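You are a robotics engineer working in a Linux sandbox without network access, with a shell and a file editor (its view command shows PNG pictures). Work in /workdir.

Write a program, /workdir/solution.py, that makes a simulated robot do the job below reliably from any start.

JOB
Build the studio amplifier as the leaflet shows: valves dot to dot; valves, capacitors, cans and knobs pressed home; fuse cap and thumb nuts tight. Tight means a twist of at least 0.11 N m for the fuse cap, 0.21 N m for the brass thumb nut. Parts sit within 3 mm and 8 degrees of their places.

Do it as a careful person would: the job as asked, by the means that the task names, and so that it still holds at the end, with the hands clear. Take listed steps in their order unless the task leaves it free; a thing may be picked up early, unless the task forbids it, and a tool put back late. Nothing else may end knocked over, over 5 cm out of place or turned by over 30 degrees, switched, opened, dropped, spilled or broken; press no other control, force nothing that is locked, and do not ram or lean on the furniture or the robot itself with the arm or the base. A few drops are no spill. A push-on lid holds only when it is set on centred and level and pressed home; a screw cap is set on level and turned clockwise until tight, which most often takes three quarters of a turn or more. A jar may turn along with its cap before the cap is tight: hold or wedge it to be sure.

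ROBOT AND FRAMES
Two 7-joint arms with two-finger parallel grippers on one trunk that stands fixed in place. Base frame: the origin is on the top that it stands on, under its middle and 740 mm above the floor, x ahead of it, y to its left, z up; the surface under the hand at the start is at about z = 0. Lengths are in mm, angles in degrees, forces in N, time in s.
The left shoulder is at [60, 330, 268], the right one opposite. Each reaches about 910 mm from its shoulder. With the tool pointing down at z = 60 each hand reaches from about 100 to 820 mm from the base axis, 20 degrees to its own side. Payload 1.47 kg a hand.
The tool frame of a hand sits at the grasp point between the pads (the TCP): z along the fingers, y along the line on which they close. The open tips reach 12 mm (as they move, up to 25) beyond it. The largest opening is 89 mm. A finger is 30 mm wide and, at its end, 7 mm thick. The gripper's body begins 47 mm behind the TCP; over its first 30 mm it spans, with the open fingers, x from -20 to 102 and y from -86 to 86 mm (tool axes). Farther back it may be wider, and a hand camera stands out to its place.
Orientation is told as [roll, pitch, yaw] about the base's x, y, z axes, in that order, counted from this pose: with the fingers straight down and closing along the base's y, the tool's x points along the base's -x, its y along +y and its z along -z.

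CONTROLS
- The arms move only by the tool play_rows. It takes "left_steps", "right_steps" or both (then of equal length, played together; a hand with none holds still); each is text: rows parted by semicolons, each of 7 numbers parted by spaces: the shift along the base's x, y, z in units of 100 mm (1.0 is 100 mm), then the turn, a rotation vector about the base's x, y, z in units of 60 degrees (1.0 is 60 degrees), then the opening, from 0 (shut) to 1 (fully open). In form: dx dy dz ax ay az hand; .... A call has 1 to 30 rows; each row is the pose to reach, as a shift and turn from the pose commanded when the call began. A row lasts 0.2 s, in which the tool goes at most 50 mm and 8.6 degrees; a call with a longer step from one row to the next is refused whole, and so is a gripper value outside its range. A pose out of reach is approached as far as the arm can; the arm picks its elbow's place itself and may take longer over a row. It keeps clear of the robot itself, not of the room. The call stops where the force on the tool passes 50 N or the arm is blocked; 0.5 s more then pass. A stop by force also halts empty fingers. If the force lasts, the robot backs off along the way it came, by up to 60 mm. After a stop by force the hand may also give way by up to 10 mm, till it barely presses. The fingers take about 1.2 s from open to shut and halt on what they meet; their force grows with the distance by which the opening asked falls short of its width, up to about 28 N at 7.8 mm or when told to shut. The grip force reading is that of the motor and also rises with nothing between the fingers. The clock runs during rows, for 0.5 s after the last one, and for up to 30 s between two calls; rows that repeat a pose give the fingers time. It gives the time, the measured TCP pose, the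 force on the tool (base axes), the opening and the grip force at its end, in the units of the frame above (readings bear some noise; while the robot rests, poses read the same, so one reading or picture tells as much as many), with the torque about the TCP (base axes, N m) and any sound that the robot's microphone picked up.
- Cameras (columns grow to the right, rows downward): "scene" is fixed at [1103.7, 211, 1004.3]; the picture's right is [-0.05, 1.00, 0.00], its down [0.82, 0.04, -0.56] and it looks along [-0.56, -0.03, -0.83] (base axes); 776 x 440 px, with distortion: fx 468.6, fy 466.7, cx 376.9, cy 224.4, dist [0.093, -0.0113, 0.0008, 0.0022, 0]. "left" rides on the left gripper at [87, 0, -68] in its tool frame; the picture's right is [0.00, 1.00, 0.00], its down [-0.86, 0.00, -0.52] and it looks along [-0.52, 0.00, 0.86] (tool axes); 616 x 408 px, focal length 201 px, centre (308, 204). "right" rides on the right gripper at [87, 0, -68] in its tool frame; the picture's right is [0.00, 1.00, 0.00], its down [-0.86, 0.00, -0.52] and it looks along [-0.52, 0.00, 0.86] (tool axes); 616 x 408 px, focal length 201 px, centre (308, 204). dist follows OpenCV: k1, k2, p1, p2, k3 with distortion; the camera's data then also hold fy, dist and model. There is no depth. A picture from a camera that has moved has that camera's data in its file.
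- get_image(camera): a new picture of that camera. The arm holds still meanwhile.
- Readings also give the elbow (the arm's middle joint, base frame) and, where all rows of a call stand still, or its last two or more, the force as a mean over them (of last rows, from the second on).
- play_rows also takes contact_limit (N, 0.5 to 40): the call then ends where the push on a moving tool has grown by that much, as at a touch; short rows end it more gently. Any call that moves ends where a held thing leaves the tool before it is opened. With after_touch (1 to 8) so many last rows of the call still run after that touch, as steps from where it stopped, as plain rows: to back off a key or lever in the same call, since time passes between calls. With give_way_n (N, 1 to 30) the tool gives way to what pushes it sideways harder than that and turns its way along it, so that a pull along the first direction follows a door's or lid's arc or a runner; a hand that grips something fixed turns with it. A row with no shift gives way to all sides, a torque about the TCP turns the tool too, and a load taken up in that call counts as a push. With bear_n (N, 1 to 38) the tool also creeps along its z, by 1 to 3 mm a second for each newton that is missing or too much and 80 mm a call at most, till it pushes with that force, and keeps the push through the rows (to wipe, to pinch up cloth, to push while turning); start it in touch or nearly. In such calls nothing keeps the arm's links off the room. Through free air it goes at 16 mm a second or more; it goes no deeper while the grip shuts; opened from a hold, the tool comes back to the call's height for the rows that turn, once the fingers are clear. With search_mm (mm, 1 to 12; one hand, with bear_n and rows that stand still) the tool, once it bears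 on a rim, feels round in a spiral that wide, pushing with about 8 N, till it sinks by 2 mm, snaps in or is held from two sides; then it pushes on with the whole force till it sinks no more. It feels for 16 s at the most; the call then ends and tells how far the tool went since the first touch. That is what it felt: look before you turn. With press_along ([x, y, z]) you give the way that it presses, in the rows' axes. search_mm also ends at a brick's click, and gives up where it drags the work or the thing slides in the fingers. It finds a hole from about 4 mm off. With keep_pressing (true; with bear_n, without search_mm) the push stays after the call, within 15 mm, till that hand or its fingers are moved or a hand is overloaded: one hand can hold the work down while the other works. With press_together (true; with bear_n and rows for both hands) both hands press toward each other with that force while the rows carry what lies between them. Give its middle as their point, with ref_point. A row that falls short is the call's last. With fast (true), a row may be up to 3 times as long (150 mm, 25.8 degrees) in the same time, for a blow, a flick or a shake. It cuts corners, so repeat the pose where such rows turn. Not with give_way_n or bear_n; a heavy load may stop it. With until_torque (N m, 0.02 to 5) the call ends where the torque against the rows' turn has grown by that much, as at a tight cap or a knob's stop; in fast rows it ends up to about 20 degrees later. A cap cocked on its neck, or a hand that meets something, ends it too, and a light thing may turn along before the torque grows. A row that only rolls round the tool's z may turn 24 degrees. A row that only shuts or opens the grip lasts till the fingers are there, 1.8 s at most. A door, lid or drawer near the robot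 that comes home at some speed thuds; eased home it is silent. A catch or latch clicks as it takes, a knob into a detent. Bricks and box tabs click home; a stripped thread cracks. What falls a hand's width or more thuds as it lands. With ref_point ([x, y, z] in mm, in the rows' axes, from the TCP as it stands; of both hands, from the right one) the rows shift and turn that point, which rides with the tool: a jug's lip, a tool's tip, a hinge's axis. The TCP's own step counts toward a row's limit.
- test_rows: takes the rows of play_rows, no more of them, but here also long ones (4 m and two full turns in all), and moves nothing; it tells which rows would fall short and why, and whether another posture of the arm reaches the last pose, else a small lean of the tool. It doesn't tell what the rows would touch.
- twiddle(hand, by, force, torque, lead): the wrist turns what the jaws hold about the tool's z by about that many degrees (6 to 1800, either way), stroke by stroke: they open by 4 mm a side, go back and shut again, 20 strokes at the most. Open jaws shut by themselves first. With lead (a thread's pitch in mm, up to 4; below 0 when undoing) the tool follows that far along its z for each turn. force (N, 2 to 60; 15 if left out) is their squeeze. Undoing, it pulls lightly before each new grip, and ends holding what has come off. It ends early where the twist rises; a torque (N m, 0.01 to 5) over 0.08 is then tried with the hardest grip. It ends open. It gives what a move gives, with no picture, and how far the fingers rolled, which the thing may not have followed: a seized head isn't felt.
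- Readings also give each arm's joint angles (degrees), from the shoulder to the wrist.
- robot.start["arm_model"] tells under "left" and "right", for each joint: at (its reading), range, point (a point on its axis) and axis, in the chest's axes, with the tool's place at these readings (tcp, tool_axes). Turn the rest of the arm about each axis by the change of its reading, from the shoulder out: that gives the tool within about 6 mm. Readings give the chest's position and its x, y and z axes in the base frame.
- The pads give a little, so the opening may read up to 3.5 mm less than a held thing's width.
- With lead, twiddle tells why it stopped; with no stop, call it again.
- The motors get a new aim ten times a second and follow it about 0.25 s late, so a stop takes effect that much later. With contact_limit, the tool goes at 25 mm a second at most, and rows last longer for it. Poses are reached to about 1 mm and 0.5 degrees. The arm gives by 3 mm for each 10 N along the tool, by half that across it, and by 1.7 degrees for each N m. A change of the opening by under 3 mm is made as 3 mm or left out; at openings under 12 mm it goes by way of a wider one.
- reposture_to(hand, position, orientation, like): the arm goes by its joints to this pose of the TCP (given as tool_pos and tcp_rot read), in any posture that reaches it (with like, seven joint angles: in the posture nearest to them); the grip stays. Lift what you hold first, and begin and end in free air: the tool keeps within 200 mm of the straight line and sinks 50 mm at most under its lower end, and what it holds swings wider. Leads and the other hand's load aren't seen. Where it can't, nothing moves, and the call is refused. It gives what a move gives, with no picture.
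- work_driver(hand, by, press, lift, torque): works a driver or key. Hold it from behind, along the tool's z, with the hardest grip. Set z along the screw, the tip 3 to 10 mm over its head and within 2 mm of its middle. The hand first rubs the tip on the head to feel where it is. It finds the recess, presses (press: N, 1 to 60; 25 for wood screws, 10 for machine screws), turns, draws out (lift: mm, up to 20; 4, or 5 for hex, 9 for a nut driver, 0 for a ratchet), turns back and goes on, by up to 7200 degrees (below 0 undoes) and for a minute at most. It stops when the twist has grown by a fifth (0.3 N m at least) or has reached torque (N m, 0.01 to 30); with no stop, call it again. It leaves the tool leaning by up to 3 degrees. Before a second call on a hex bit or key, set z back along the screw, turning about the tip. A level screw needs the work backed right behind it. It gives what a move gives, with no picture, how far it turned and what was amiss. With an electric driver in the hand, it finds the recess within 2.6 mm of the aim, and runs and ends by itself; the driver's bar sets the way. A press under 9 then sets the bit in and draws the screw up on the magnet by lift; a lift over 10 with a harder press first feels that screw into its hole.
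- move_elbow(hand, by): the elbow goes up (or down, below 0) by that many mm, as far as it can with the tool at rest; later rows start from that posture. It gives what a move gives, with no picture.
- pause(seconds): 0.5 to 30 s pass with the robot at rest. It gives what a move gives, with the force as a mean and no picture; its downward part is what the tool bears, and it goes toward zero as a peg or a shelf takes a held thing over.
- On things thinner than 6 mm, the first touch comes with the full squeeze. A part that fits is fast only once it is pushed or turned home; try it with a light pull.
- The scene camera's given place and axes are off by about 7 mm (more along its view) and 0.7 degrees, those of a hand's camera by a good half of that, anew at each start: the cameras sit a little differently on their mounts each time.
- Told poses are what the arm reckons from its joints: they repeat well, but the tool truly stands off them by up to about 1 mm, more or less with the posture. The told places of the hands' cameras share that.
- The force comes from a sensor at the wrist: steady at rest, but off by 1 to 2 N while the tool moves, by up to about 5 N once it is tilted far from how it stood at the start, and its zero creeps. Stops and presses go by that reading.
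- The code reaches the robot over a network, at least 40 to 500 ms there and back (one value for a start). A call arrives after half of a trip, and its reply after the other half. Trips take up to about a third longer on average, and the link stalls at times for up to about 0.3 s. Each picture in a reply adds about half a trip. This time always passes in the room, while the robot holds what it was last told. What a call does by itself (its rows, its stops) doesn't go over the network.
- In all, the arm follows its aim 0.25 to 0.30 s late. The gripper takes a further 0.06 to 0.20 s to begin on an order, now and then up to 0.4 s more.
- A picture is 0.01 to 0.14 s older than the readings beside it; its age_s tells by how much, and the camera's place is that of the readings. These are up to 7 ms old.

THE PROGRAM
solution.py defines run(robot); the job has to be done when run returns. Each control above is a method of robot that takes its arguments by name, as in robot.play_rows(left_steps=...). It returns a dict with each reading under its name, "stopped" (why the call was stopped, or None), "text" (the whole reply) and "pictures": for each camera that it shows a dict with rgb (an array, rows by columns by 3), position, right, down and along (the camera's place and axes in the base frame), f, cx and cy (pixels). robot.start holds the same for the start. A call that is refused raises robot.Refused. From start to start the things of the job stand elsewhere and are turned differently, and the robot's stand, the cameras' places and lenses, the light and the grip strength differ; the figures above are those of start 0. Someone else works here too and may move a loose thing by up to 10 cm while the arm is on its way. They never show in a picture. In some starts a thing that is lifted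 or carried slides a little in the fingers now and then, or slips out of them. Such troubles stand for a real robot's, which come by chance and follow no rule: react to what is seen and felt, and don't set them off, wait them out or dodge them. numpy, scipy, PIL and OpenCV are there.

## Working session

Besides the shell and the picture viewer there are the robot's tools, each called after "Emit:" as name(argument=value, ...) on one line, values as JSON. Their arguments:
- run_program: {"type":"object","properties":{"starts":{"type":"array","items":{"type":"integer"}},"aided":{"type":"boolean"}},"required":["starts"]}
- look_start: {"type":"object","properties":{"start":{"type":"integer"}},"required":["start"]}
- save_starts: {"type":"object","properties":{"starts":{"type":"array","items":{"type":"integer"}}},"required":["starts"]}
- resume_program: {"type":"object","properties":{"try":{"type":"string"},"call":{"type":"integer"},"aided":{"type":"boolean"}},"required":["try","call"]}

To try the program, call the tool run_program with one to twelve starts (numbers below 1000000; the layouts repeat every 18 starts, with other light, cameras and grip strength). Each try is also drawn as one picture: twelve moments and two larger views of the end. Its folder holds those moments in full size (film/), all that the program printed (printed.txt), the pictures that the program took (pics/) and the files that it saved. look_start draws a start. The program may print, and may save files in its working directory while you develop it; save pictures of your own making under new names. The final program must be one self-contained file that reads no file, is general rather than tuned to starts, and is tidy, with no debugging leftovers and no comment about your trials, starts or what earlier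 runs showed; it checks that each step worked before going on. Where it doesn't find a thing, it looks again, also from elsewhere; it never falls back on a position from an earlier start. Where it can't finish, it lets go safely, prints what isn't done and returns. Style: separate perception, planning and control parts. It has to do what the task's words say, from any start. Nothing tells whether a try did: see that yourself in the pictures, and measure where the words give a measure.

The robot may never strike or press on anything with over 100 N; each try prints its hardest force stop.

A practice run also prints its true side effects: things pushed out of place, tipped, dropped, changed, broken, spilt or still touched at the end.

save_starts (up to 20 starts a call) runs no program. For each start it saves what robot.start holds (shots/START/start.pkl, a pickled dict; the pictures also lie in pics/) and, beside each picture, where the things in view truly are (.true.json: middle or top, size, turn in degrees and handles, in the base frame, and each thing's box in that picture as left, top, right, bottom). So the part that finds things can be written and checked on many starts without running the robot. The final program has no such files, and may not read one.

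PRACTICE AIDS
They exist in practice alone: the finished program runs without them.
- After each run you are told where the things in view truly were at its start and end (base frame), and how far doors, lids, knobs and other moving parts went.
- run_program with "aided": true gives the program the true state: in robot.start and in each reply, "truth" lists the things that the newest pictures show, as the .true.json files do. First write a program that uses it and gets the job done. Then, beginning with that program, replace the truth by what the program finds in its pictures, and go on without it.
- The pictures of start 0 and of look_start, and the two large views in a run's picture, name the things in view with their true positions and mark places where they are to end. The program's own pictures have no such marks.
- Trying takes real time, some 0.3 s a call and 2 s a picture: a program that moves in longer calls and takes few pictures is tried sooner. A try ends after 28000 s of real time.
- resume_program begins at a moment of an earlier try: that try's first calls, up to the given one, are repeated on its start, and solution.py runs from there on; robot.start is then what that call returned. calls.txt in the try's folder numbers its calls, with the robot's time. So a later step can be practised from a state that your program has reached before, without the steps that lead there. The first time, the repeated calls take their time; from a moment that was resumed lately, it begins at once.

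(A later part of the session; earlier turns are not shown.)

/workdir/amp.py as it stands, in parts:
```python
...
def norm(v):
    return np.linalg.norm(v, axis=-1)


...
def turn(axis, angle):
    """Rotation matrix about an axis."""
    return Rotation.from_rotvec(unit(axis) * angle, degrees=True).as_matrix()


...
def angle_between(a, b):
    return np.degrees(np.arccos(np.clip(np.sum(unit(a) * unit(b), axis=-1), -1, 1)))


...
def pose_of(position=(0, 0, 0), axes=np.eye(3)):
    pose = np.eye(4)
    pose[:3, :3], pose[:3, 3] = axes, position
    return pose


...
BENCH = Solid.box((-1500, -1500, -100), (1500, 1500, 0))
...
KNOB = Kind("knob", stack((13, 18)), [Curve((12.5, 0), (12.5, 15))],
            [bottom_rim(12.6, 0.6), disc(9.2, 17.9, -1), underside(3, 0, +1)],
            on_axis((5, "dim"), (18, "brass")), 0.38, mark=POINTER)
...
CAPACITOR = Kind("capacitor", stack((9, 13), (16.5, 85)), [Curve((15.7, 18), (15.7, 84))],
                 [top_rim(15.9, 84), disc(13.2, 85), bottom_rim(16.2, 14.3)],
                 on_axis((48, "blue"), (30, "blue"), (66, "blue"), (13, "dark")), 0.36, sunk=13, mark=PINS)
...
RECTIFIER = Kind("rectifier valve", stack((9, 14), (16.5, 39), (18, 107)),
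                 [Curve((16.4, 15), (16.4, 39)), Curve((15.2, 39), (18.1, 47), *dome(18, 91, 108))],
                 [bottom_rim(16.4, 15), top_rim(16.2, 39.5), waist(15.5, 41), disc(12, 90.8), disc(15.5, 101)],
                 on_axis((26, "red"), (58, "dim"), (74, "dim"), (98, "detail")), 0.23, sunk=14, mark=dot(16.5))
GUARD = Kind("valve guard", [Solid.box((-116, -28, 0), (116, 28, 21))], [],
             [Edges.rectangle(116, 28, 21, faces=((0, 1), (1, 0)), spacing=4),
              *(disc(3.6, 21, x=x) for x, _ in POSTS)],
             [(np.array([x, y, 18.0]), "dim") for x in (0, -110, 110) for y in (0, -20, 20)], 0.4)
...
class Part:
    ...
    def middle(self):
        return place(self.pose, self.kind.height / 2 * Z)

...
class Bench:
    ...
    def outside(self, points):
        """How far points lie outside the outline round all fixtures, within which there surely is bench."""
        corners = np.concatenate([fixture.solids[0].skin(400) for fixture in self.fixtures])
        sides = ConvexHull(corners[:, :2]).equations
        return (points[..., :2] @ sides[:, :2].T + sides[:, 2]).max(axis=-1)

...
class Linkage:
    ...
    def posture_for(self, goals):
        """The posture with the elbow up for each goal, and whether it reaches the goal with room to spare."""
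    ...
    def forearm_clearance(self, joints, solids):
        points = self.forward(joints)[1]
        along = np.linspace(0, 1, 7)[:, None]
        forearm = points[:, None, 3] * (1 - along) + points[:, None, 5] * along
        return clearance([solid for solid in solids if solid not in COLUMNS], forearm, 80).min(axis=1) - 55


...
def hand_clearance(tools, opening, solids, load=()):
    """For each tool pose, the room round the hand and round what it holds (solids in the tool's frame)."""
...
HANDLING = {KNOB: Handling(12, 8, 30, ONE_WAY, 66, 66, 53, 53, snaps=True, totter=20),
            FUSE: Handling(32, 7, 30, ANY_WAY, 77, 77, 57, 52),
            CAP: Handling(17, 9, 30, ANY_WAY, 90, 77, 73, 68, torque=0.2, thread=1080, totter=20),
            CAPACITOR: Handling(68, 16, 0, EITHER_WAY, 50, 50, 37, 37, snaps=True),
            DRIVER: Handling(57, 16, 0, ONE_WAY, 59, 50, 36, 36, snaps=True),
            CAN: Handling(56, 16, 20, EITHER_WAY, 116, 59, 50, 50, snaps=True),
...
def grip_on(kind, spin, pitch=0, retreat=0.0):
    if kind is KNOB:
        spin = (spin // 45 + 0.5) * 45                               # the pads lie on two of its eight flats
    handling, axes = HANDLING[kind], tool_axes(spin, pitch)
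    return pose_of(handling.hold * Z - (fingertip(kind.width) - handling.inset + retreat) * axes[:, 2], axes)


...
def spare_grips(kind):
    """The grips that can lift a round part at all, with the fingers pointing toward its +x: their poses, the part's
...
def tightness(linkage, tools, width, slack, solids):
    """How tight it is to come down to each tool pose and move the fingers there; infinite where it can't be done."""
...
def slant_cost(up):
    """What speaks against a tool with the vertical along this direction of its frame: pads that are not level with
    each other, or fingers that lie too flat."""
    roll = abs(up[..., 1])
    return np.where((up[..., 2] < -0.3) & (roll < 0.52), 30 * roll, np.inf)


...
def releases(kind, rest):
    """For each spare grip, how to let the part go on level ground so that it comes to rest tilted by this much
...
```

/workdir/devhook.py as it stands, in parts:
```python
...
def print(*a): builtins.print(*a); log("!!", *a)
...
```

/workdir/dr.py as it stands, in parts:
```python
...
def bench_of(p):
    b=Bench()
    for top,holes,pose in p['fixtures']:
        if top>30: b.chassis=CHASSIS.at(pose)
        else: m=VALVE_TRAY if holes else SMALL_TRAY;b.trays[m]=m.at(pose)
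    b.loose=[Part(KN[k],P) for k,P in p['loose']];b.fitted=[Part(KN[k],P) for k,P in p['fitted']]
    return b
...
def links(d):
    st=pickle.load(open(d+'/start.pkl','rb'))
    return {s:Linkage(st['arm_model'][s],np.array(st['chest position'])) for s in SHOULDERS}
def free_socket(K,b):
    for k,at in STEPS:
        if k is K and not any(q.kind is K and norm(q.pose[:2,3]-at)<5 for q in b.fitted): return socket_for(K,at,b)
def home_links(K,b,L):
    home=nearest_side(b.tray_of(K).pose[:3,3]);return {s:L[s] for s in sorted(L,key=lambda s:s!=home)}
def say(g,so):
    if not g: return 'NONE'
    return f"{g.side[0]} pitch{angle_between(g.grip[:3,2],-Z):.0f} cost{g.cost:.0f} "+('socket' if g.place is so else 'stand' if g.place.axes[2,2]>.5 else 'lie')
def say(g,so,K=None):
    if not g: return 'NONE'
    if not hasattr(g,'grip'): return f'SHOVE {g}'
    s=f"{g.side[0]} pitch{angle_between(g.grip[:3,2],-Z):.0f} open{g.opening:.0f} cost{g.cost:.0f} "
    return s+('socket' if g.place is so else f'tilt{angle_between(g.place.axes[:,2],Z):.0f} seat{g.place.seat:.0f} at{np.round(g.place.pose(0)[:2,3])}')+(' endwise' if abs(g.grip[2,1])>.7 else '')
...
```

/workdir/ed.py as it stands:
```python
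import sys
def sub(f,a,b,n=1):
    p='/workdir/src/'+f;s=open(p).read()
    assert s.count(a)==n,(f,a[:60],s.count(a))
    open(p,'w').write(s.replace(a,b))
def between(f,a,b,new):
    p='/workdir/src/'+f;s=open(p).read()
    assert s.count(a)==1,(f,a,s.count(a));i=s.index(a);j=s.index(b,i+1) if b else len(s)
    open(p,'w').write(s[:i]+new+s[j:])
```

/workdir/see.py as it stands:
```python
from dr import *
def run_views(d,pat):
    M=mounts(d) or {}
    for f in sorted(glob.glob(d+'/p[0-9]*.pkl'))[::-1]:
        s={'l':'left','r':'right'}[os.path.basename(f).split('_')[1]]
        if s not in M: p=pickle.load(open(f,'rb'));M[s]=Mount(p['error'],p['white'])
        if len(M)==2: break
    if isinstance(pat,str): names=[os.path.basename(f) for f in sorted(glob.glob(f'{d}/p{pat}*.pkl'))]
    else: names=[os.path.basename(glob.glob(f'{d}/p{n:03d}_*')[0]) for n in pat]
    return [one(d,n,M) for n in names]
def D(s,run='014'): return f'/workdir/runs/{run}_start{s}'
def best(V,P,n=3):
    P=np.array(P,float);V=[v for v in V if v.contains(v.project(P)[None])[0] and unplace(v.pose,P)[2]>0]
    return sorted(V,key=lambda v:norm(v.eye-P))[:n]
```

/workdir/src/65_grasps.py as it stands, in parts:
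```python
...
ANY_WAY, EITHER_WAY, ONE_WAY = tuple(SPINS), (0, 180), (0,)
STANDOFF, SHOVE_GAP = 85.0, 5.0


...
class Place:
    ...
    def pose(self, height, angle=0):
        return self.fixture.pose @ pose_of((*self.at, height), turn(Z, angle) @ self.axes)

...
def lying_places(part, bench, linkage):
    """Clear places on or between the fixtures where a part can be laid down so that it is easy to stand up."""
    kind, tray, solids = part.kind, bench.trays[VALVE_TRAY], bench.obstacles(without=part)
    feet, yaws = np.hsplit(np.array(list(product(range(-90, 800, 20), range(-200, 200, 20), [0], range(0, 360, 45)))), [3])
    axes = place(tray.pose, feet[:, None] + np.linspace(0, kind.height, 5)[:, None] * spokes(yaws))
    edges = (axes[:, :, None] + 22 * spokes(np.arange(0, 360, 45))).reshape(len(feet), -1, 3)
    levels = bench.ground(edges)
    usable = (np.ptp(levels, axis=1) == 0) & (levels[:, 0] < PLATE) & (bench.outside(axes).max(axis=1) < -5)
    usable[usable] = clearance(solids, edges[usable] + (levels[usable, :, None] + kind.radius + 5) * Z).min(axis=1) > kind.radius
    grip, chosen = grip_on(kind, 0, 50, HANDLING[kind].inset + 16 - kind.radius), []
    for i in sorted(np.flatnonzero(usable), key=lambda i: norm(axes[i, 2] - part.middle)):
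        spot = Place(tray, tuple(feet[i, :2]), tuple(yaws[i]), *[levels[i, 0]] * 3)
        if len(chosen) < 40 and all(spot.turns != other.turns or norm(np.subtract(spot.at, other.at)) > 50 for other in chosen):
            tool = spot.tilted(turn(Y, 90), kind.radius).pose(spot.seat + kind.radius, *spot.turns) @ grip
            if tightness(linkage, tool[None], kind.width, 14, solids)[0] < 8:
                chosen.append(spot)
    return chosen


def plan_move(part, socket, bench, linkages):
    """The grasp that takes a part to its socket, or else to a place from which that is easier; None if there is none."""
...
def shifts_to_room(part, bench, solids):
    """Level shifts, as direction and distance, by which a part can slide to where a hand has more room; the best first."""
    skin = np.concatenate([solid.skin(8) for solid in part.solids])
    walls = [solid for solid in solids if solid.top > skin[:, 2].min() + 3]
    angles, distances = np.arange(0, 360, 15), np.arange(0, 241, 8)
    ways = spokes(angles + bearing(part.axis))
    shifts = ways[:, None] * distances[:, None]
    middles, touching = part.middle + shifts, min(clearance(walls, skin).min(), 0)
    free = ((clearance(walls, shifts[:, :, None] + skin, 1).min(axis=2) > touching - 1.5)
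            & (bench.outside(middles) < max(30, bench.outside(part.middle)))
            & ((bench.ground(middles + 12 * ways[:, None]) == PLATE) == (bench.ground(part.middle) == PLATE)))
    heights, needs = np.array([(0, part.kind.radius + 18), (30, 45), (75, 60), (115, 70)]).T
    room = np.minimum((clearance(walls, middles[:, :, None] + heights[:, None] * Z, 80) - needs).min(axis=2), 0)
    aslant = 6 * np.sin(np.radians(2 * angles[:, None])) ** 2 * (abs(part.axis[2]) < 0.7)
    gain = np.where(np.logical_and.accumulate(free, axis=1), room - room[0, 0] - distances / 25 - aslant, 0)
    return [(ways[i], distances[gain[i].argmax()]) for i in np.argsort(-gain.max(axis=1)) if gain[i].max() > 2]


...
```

View /workdir/v/a.png

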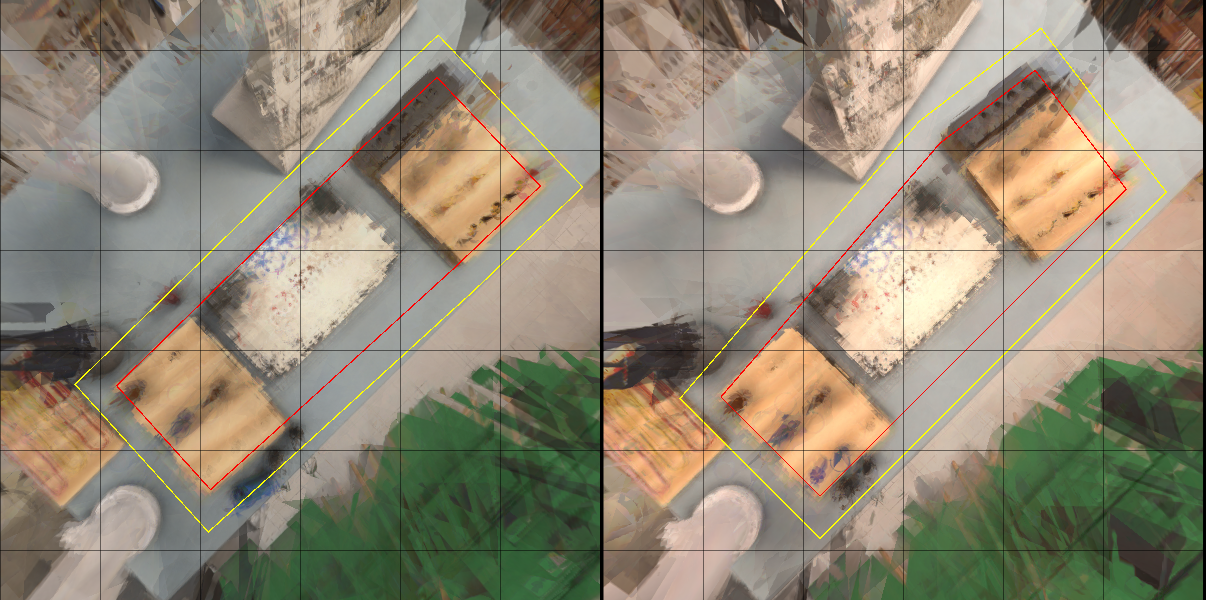

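```bash
cd /workdir && cp -r src src_014 && python3 - <<'E'
from ed import *
sub('65_grasps.py','''(bench.outside(axes).max(axis=1) < -5)''','''(bench.outside(axes).max(axis=1) < BENCH_MARGIN)''')
sub('65_grasps.py','''range(-200, 200, 20)''','''range(-240, 240, 20)''')
sub('65_grasps.py','''max(30, bench.outside(part.middle))''','''max(BENCH_MARGIN, bench.outside(part.middle))''')
sub('65_grasps.py','''STANDOFF, SHOVE_GAP = 85.0, 5.0''','''STANDOFF, SHOVE_GAP = 85.0, 5.0
BENCH_MARGIN = 30.0          # how far outside the outline round the fixtures a part may be left''')
E
./mk.sh; cat > t.py <<'E'
from see import *
for s,tag,K,near in ((99,'examinecapacitor',CAPACITOR,(300,-266)),(92,'examinecapacitor',CAPACITOR,(204,-172)),(92,'examinerect',RECTIFIER,(-57,159)),(90,'examineknob',KNOB,(691,201))):
    V=run_views(D(s),'*'+tag);v=V[-1] if s!=90 else V[14];b=bench_of(v.p);L=links(D(s))
    q=min([q for q in b.loose if q.kind is K],key=lambda q:norm(q.middle[:2]-near));so=free_socket(K,b);LL=home_links(K,b,L);side=next(iter(LL))
    ly=lying_places(q,b,LL[side]);print(s,side,len(ly),[(*p.pose(0)[:2,3].round(),*p.turns) for p in ly[:8]])
    t=time.process_time();g=plan_move(q,so,b,LL);print(s,say(g,so),time.process_time()-t)
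E
export OMP_NUM_THREADS=1 OPENBLAS_NUM_THREADS=1; python3 t.py | sed 's/np.float64//g; s/np.int64//g'
```

```text
99 right 5 [((412.0), (-51.0), (315)), ((486.0), (16.0), (225)), ((531.0), (56.0), (225)), ((575.0), (97.0), (225)), ((620.0), (137.0), (225))]
99 r pitch90 open46 cost6 tilt90 seat16 at[412. -51.] 8.555395324
92 right 7 [((427.0), (-40.0), (225)), ((385.0), (-83.0), (315)), ((470.0), (2.0), (225)), ((427.0), (-40.0), (315)), ((512.0), (45.0), (225)), ((555.0), (87.0), (225)), ((597.0), (129.0), (225))]
92 l pitch90 open46 cost19 tilt90 seat16 at[427. -40.] 5.463881626999999
92 right 0 []
92 NONE 6.640295349000002
90 left 0 []
90 l pitch180 open40 cost1 tilt180 seat38 at[691. 202.] 3.0971927369999968
```

```bash
cd /workdir && cat > t.py <<'E'
from see import *
s,tag,K,near=(92,'examinerect',RECTIFIER,(-57,159))
V=run_views(D(s),'*'+tag);v=V[-1];b=bench_of(v.p);L=links(D(s))
for K in HANDLING:
    if K is GUARD: continue
    grip=grip_on(K, 0, 50, HANDLING[K].inset + 16 - K.radius)
    P=pose_of((500,0,K.radius),turn(Z,225)@turn(Y,90));T=P@grip
    print(K.name,hand_clearance([T],K.width,[BENCH]),hand_clearance([T],K.width+14,[BENCH]),tightness(L['right'],T[None],K.width,14,[BENCH]),angle_between(T[:3,2],-Z),T[:3,0])
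    grips,spans,holds=spare_grips(K);tilts,rises,lg=releases(K,0)
    for spin in (0,180):
        T=P@pose_of(axes=turn(Z,spin))@grips;ups=T[:,2,:3];pri=holds+lg+slant_cost(ups)+(angle_between(ups,-Z)/25)**2
        o=np.argsort(pri)[:np.isfinite(pri).sum()][:600]
        if not len(o): continue
        c=pri[o]+np.array([tightness(L['right'],T[i][None],spans[i],14,[BENCH])[0] for i in o]);i=o[c.argmin()]
        print('   spin',spin,c.min(),np.isfinite(c).sum(),'lean',angle_between(T[i,:3,2],-Z),'cam',T[i,:3,0],'tilt',tilts[i],grips[i][:3,3])
E
export OMP_NUM_THREADS=1 OPENBLAS_NUM_THREADS=1; python3 t.py
```

```text
knob [-1.44] [-3.43] [inf] 44.9492536340758 [0.37 0.72 0.59]
   spin 0 inf 0 lean 49.99999999999998 cam [0.45 0.45 0.77] tilt 20.0 [-12.77   0.    24.21]
fuse [3.78] [3.74] [inf] 39.999999999999986 [0.54 0.54 0.64]
   spin 0 inf 0 lean 49.99999999999998 cam [0.45 0.45 0.77] tilt 0.0 [-12.43   0.    46.26]
fuse cap [5.58] [6.27] [inf] 39.999999999999986 [0.54 0.54 0.64]
   spin 0 inf 0 lean 49.99999999999998 cam [-0.45 -0.45 -0.77] tilt 0.0 [-12.4    0.    32.45]
capacitor [6.48] [7.57] [inf] 39.999999999999986 [0.54 0.54 0.64]
   spin 0 inf 0 lean 49.99999999999998 cam [0.45 0.45 0.77] tilt 0.0 [-7.37  0.   76.18]
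driver valve [6.01] [6.9] [inf] 39.999999999999986 [0.54 0.54 0.64]
   spin 0 inf 0 lean 49.99999999999998 cam [0.45 0.45 0.77] tilt 0.0 [-7.38  0.   67.46]
shield can [7.75] [9.44] [inf] 39.999999999999986 [0.54 0.54 0.64]
   spin 0 inf 0 lean 39.999999999999986 cam [0.54 0.54 0.64] tilt 0.0 [-7.76  0.   63.09]
output valve [7.88] [9.63] [inf] 39.999999999999986 [0.54 0.54 0.64]
   spin 0 inf 0 lean 39.999999999999986 cam [0.54 0.54 0.64] tilt 0.0 [ 0.94  0.   77.29]
rectifier valve [6.83] [8.08] [inf] 39.999999999999986 [0.54 0.54 0.64]
   spin 0 inf 0 lean 39.999999999999986 cam [0.54 0.54 0.64] tilt 0.0 [-5.83  0.   79.28]
thumb nut [5.98] [6.87] [inf] 39.999999999999986 [0.54 0.54 0.64]
   spin 0 inf 0 lean 49.99999999999998 cam [0.45 0.45 0.77] tilt 10.0 [-12.32   0.    27.34]
```

```bash
cd /workdir && cat > t.py <<'E'
from see import *
L=links(D(92));K=CAPACITOR
print(L['right'].range)
for xy in ((500,0),(427,-40),(560,80)):
  for yaw in (45,135,225,315):
    grip=grip_on(K, 0, 50, HANDLING[K].inset + 16 - K.radius)
    P=pose_of((*xy,K.radius),turn(Z,yaw)@turn(Y,90));T=P@grip
    print(xy,yaw,*[(s,L[s].posture_for([T])[0][0].round().tolist(),bool(L[s].posture_for([T])[1][0]),L[s].forearm_clearance(L[s].posture_for([T])[0],[BENCH]).round()[0],tightness(L[s],T[None],K.width,14,[BENCH])[0]) for s in L])
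E
export OMP_NUM_THREADS=1 OPENBLAS_NUM_THREADS=1; python3 t.py | sed 's/np.float64//g; s/np.int64//g; s/\.0//g'
```

```text
[[-175.  175.]
 [-116.  118.]
 [-175.  175.]
 [  -3.  181.]
 [-175.  175.]
 [ -95.  178.]
 [-175.  175.]]
(500, 0) 45 ('left', [16, 49, 0, 82, 35, 75, -137], True, (25), (0)) ('right', [47, 114, 0, 36, -60, 174, 111], False, (-84), (inf))
(500, 0) 135 ('left', [27, 24, 0, 154, -19, -38, 1], False, (25), (inf)) ('right', [59, 38, 0, 101, -45, 62, 134], True, (25), (0))
(500, 0) 225 ('left', [59, 38, 0, 101, -45, 62, 134], True, (25), (0)) ('right', [27, 24, 0, 154, -19, -38, 1], False, (25), (inf))
(500, 0) 315 ('left', [47, 114, 0, 36, -60, 174, 111], False, (-84), (inf)) ('right', [16, 49, 0, 82, 35, 75, -137], True, (25), (0))
(427, -40) 45 ('left', [22, 39, 0, 100, 40, 66, -138], True, (25), (0)) ('right', [41, 76, 0, 36, -3, 115, 175], False, (25), (inf))
(427, -40) 135 ('left', [46, 22, 0, 160, 0, -42, 0], False, (25), (inf)) ('right', [64, 28, 0, 118, -45, 59, 142], True, (25), (0))
(427, -40) 225 ('left', [68, 39, 0, 99, -40, 66, 138], True, (25), (0)) ('right', [28, 20, 0, 169, -14, -49, -3], False, (25), (inf))
(427, -40) 315 ('left', [45, 114, 0, 36, 1, 174, -179], False, (-84), (inf)) ('right', [14, 35, 0, 106, 37, 68, -144], True, (25), (0))
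(560, 80) 45 ('left', [7, 59, 0, 63, 30, 86, -138], True, (25), (0)) ('right', [50, 114, 0, 36, -103, 174, 66], False, (-84), (inf))
(560, 80) 135 ('left', [23, 17, 0, 136, 127, 17, -145], True, (25), (inf)) ('right', [59, 57, 0, 68, -41, 72, 123], True, (25), (0))
(560, 80) 225 ('left', [48, 34, 0, 109, -53, 54, 132], True, (25), (0)) ('right', [33, 31, 0, 135, -17, -27, 6], False, (25), (inf))
(560, 80) 315 ('left', [41, 114, 0, 36, -98, 174, 69], False, (-84), (inf)) ('right', [20, 72, 0, 40, 36, 88, -123], True, (25), (0))
```

```bash
cd /workdir && cat src/10_geometry.py | sed -n 1,110p; cat lay.py; cat two.sh
```

```text
"""Builds the studio amplifier of the leaflet with two arms.

The file has five parts: geometry, the kit's dimensions, perception, planning and control, followed by the job itself.
Lengths are in mm and angles in degrees; a pose is a 4 x 4 matrix in the base frame unless something else is said.
"""
from contextlib import suppress
from copy import copy
from dataclasses import dataclass, field, replace
from functools import cached_property, lru_cache
from itertools import product

import cv2
import numpy as np
from scipy import ndimage
from scipy.spatial import ConvexHull
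from scipy.spatial.transform import Rotation

# ======================================================================================================================
# Geometry
# ======================================================================================================================

X, Y, Z = np.eye(3)
FINGERS_DOWN = np.diag([-1.0, 1.0, -1.0])


def norm(v):
    return np.linalg.norm(v, axis=-1)


def unit(v):
    v = np.asarray(v, float)
    return v / np.maximum(norm(v), 1e-9)[..., None]


def wrap(angle):
    return (angle + 180) % 360 - 180


def ramp(value, none, full):
    return np.clip((value - none) / (full - none), 0, 1)


def turn(axis, angle):
    """Rotation matrix about an axis."""
    return Rotation.from_rotvec(unit(axis) * angle, degrees=True).as_matrix()


def rotation_vector(matrix):
    return Rotation.from_matrix(matrix).as_rotvec(degrees=True)


def angle_between(a, b):
    return np.degrees(np.arccos(np.clip(np.sum(unit(a) * unit(b), axis=-1), -1, 1)))


def bearing(v):
    """Direction of a vector seen from above."""
    return np.degrees(np.arctan2(v[1], v[0]))


def spokes(angles):
    """Level unit vectors at these bearings."""
    a = np.radians(angles)
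    return np.stack([np.cos(a), np.sin(a), np.zeros_like(a)], axis=-1)


def pose_of(position=(0, 0, 0), axes=np.eye(3)):
    pose = np.eye(4)
    pose[:3, :3], pose[:3, 3] = axes, position
    return pose


def place(pose, points):
    """Points of a body's own frame in the frame that its pose is given in."""
    return np.asarray(points, float) @ pose[:3, :3].T + pose[:3, 3]


def unplace(pose, points):
    return (np.asarray(points, float) - pose[:3, 3]) @ pose[:3, :3]


def inverse(pose):
    return pose_of(-pose[:3, 3] @ pose[:3, :3], pose[:3, :3].T)


def shifted(pose, shift):
    return pose_of(pose[:3, 3] + shift, pose[:3, :3])


def swung(pose, rotation, centre):
    """The pose turned about a point."""
    return pose_of(rotation @ (pose[:3, 3] - centre) + centre, rotation @ pose[:3, :3])


def spun(pose, angle):
    """The pose turned about its own z."""
    return pose @ pose_of(axes=turn(Z, angle))


def pose_gap(a, b):
    """How far apart two poses are, counting a degree as a mm."""
    return max(norm(a[:3, 3] - b[:3, 3]), norm(rotation_vector(a[:3, :3] @ b[:3, :3].T)))


def least_turn(a, b):
    """The smallest rotation that takes direction a to direction b."""
    axis = np.cross(a, b)
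    if norm(axis) < 1e-9:
        axis = np.cross(a, X if abs(a[0]) < 0.9 else Y)
    return turn(axis, angle_between(a, b))
from dv import *
def layout(s):
    "bench of a layout from the truth files"
    T={}
    for c in ['scene','left','right']:
        for t in json.load(open(f'shots/{s}/pics/000_{c}.true.json'))['things']: T[(t['name'],tuple(t['centre']))]=t
    tr=list(T.values());b=Bench();st=pickle.load(open(f'shots/{s}/start.pkl','rb'))
    ch=[t for t in tr if 'chassis' in t['name']][0];b.chassis=CHASSIS.at(upright_pose(ch))
    cap=[t for t in tr if t['name']=='fuse cap'][0];R=turn(Z,cap['yaw']);ST=pose_of(np.array(cap['centre'])*(1,1,0)-R@(90,-110,0),R)
    holed=[t for t in tr if t['name'] in('output valve','can capacitor') and t['tilt']<3 and 3<t['foot_top_z'][0]<10]
    cp=min([t for t in holed if 'capac' in t['name']],key=lambda t:t['centre'][0]);R=turn(Z,cp['yaw'])
    b.trays={VALVE_TRAY:VALVE_TRAY.at(pose_of(np.array(cp['centre'])*(1,1,0)-R@(-40,0,0),R)),SMALL_TRAY:SMALL_TRAY.at(ST)}
    for t in with_nuts(tr):
        K=KINDS.get(t['name'])
        if not K: continue
        if t['tilt']<3: b.loose.append(Part(K,upright_pose(t)))
        else:
            v=[View(st['pictures'][c],Mount()) for c in('scene','right')];ways=[]
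            for yaw in range(0,360,8) if t['tilt']<80 else (t['yaw']-90,t['yaw']+90):
                R=turn(Z,yaw)@turn(Y,t['tilt']);ways.append(Part(K,pose_of(np.array(t['centre'])-R@(0,0,K.height/2),R)))
            known={(4,RECTIFIER):140,(12,RECTIFIER):140,(9,CAPACITOR):25,(13,CAPACITOR):-143,(16,DRIVER):40}.get((s,K))
            b.add(max(ways,key=lambda p:p.axis@spokes(known) if known else fit_part(p,v,b.solids(),2.5).score*(not p.overlaps(b.solids()))))
    L={s:Linkage(st['arm_model'][s],np.array(st['chest position'])) for s in('left','right')}
    return b,L,st
STEPS_=[(KNOB,a) for a in SHAFTS]+[(FUSE,FUSE_HOLDER),(CAP,FUSE_HOLDER)]+[(CAPACITOR,a) for a in CAPACITOR_SOCKETS]+[(DRIVER,a) for a in DRIVER_SOCKETS]+[(CAN,a) for a in DRIVER_SOCKETS]+[(RECTIFIER,RECTIFIER_SOCKET),(OUTPUT,OUTPUT_SOCKETS[1]),(OUTPUT,OUTPUT_SOCKETS[0]),(GUARD,(0,0))]+[(NUT,a) for a in POSTS]
if __name__=='__main__':
  for s in map(int,sys.argv[1:]):
    b,L,st=layout(s);o=[];t0=time.time()
    for K,at in STEPS_:
        c=[p for p in b.loose if p.kind is K]
        if not c: o.append(K.name[:3]+'?');continue
        p=max(c,key=lambda p:p.upright);H=HANDLING[K];sides=['right','left'] if K in STOCK[VALVE_TRAY] else ['left','right'];LL={k:L[k] for k in sides}
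        for tries in range(3):
            t1=time.time();sock=socket_for(K,at,b);sol=b.obstacles(p)
            g=plan_move(p,sock,b,LL)
            if not g: o.append(f'{K.name[:3]} FAIL{p.middle.round()}{p.axis}');break
            pitch=angle_between(g.grip[:3,2],-Z);odd=g.side!=sides[0] or pitch>21 or g.cost>8 or g.place is not sock or time.time()-t1>3
            if odd:o.append(f"{K.name[:3]}{'' if g.place is sock else '>'+str(g.place.at)} {g.side[0]} s{heading_of(g.grip):.0f} p{pitch:.0f} c{g.cost:.0f} o{g.opening-K.width:.0f} b{bearing(p.axis):.0f}"+(f" {time.time()-t1:.0f}s" if time.time()-t1>3 else ''))
            if g.place is sock: break
            p.pose=g.place.pose(g.place.seat)
        b.loose.remove(p);b.fitted.append(Part(K,pose_of((*at,{GUARD:150,NUT:171,CAP:68,FUSE:52}.get(K,H.seat)))))
        if K in(CAP,NUT) and s in(0,16): o.append(str(np.array(plan_strokes(L['left'],(sock.pose(H.seat-5)@grip_on(K,0,0))[:3,3],K.width+9,[q for q in b.obstacles() if norm(q.pose[:3,3]-b.assembly[-1].solids[0].pose[:3,3])>1]))))
    print(s,f'{time.time()-t0:.0f}s',' | '.join(o),flush=True)
#!/bin/bash
export OMP_NUM_THREADS=1 OPENBLAS_NUM_THREADS=1
f=$1; shift
python3 $f 0 2 "$@" > o0.txt 2>&1 &
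python3 $f 1 2 "$@" > o1.txt 2>&1; wait; cat o0.txt o1.txt | sort -k2,2 -s
```

```bash
cd /workdir && sed -n 110,204p src/10_geometry.py; sed -n 1,107p src/30_kit.py | grep -n -A12 "^class Fixture\|^def tray\|^VALVE_TRAY\|^SMALL_TRAY\|^CHASSIS" | cut -c1-170 | head -70
```

```text
    return turn(axis, angle_between(a, b))


def tool_axes(heading, lean=0.0):
    """A tool that points down with its camera behind the fingers; leaning swings the fingers forward."""
    return turn(Z, heading) @ turn(Y, -lean) @ FINGERS_DOWN


def heading_of(tool):
    return bearing(tool[:3, 1]) - 90


@dataclass(eq=False)
class Solid:
    """An upright prism of its own frame with rounded sides: a box, or a cylinder if rounded all the way."""
    pose: np.ndarray
    half: np.ndarray
    rounding: float = 0.0

    @staticmethod
    def box(low, high):
        low, high = np.array(low, float), np.array(high, float)
        return Solid(pose_of((low + high) / 2), (high - low) / 2)

    @staticmethod
    def cylinder(x, y, bottom, top, radius):
        return Solid(pose_of((x, y, (bottom + top) / 2)), np.array([radius, radius, (top - bottom) / 2]), radius)

    @staticmethod
    def rod(start, end, radius):
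        pose = pose_of(start, least_turn(Z, end - start))
        return Solid.cylinder(0, 0, -radius, norm(end - start) + radius, radius).placed(pose)

    @property
    def top(self):
        return self.pose[2, 3] + np.abs(self.pose[2, :3]) @ self.half

    def placed(self, pose):
        return Solid(pose @ self.pose, self.half, self.rounding)

    def distance(self, points):
        """Signed distance from the surface, below zero inside."""
        q = np.abs(unplace(self.pose, points))
        a, b = q[..., 0] - (self.half[0] - self.rounding), q[..., 1] - (self.half[1] - self.rounding)
        side = np.hypot(np.maximum(a, 0), np.maximum(b, 0)) + np.minimum(np.maximum(a, b), 0) - self.rounding
        end = q[..., 2] - self.half[2]
        return np.hypot(np.maximum(side, 0), np.maximum(end, 0)) + np.minimum(np.maximum(side, end), 0)

    def entry(self, eye, points):
        """At what share of the way from the eye to each point the solid begins; infinite if the line misses it."""
        origin = unplace(self.pose, eye)
        ray = unplace(self.pose, points) - origin
        ray = np.where(np.abs(ray) < 1e-9, 1e-9, ray)
        a, b = (-self.half - origin) / ray, (self.half - origin) / ray
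        enter, leave = np.minimum(a, b).max(axis=-1), np.maximum(a, b).min(axis=-1)
        if self.rounding:
            square = ray[..., 0] ** 2 + ray[..., 1] ** 2
            middle = -(ray[..., :2] @ origin[:2]) / square
            reach = np.sqrt(np.maximum(middle ** 2 - (origin[:2] @ origin[:2] - self.rounding ** 2) / square, 0))
            enter, leave = np.maximum(enter, middle - reach), np.minimum(leave, middle + reach)
        return np.where((enter < leave) & (leave > 0), enter, np.inf)

    def skin(self, spacing):
        """Points all over the surface of the enclosing box."""
        ticks = [np.linspace(-h, h, int(np.ceil(2 * h / spacing)) + 1) for h in self.half]
        grid = np.stack(np.meshgrid(*ticks), axis=-1).reshape(-1, 3)
        grid = grid[np.isclose(np.abs(grid), self.half).any(axis=1)]
        if self.rounding:
            grid[:, :2] *= np.minimum(1, self.rounding / np.maximum(norm(grid[:, :2]), 1e-9))[:, None]
        return place(self.pose, grid)


def clearance(solids, points, horizon=40.0):
    """Distance of each point from the nearest solid, as far as the horizon."""
    flat = points.reshape(-1, 3)
    least = np.full(len(flat), float(horizon))
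    low, high = flat.min(axis=0, initial=np.inf), flat.max(axis=0, initial=-np.inf)
    for solid in solids:
        extent = np.abs(solid.pose[:3, :3]) @ solid.half + horizon
        if (solid.pose[:3, 3] + extent < low).any() or (solid.pose[:3, 3] - extent > high).any():
            continue
        near = np.flatnonzero(np.abs(flat[:, 2] - solid.pose[2, 3]) < extent[2])
        near = near[(np.abs(flat[near, :2] - solid.pose[:2, 3]) < extent[:2]).all(axis=1)]
        least[near] = np.minimum(least[near], solid.distance(flat[near]))
    return least.reshape(points.shape[:-1])


def free_range(solids, eye, points):
    """How far the eye sees toward each point before a solid begins."""
    share = np.full(points.shape[:-1], np.inf)
    for solid in solids:
        share = np.minimum(share, solid.entry(eye, points))
    return share * norm(points - eye)


58:CHASSIS_SHAPES = [Solid.box((-170, -105, 0), (170, 105, PLATE)),
59-                  Solid.box((-156, 40, PLATE), (-75, 100, 122)), Solid.box((84, 41, PLATE), (156, 99, 116)),
60-                  Solid.cylinder(*FUSE_HOLDER, PLATE, 77, 8.5),
61-                  *(Solid.cylinder(*at, PLATE, 59, 18.5) for at in DRIVER_SOCKETS),
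62-                  *(Solid.cylinder(*at, PLATE, 66, 3) for at in SHAFTS),
63-                  *(Solid.cylinder(*at, PLATE, 166, 6) for at in POSTS),
64-                  *(Solid.cylinder(*at, 166, 183, 3) for at in POSTS)]
65-
66-
67-def printed_edges():
68-    """What is printed on the chassis' plate: its border, the rings round the sockets and the dots before them."""
69-    pieces = [Edges.rectangle(167.7, 102.6, PLATE, -1)]
70-    pieces += [Edges.circle((*at, PLATE), RING_RADII[0], -1) for at in OPEN_RINGS]
--
78:class Fixture:
79-    """The chassis or a tray. Its first shape is the box on whose top parts may rest."""
80-    shapes: list
81-    edges: Edges
82-    holes: list = ()
83-    pose: np.ndarray = None
84-
85-    @property
86-    def solids(self):
87-        return [shape.placed(self.pose) for shape in self.shapes]
88-
89-    @property
90-    def top(self):
--
97:def tray(half_length, half_width, holes=()):
98-    rim = Edges.rectangle(half_length, half_width, TRAY_TOP, faces=((0, 1), (1, 0)))
99-    return Fixture([Solid.box((-half_length, -half_width, 0), (half_length, half_width, TRAY_TOP))],
100-                   Edges.join([rim, *(Edges.circle((x, y, TRAY_TOP), 9, +1, spacing=2) for x, y in holes)]), holes)
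101-
102-
103-TRAY_TOP = 20.0
104:CHASSIS = Fixture(CHASSIS_SHAPES, printed_edges())
105:VALVE_TRAY = tray(105, 140, [(-75, -100), (0, -100), (75, -100), (-40, 0), (50, 0), (-60, 100), (30, 100)])
106:SMALL_TRAY = tray(120, 150)
107-
```

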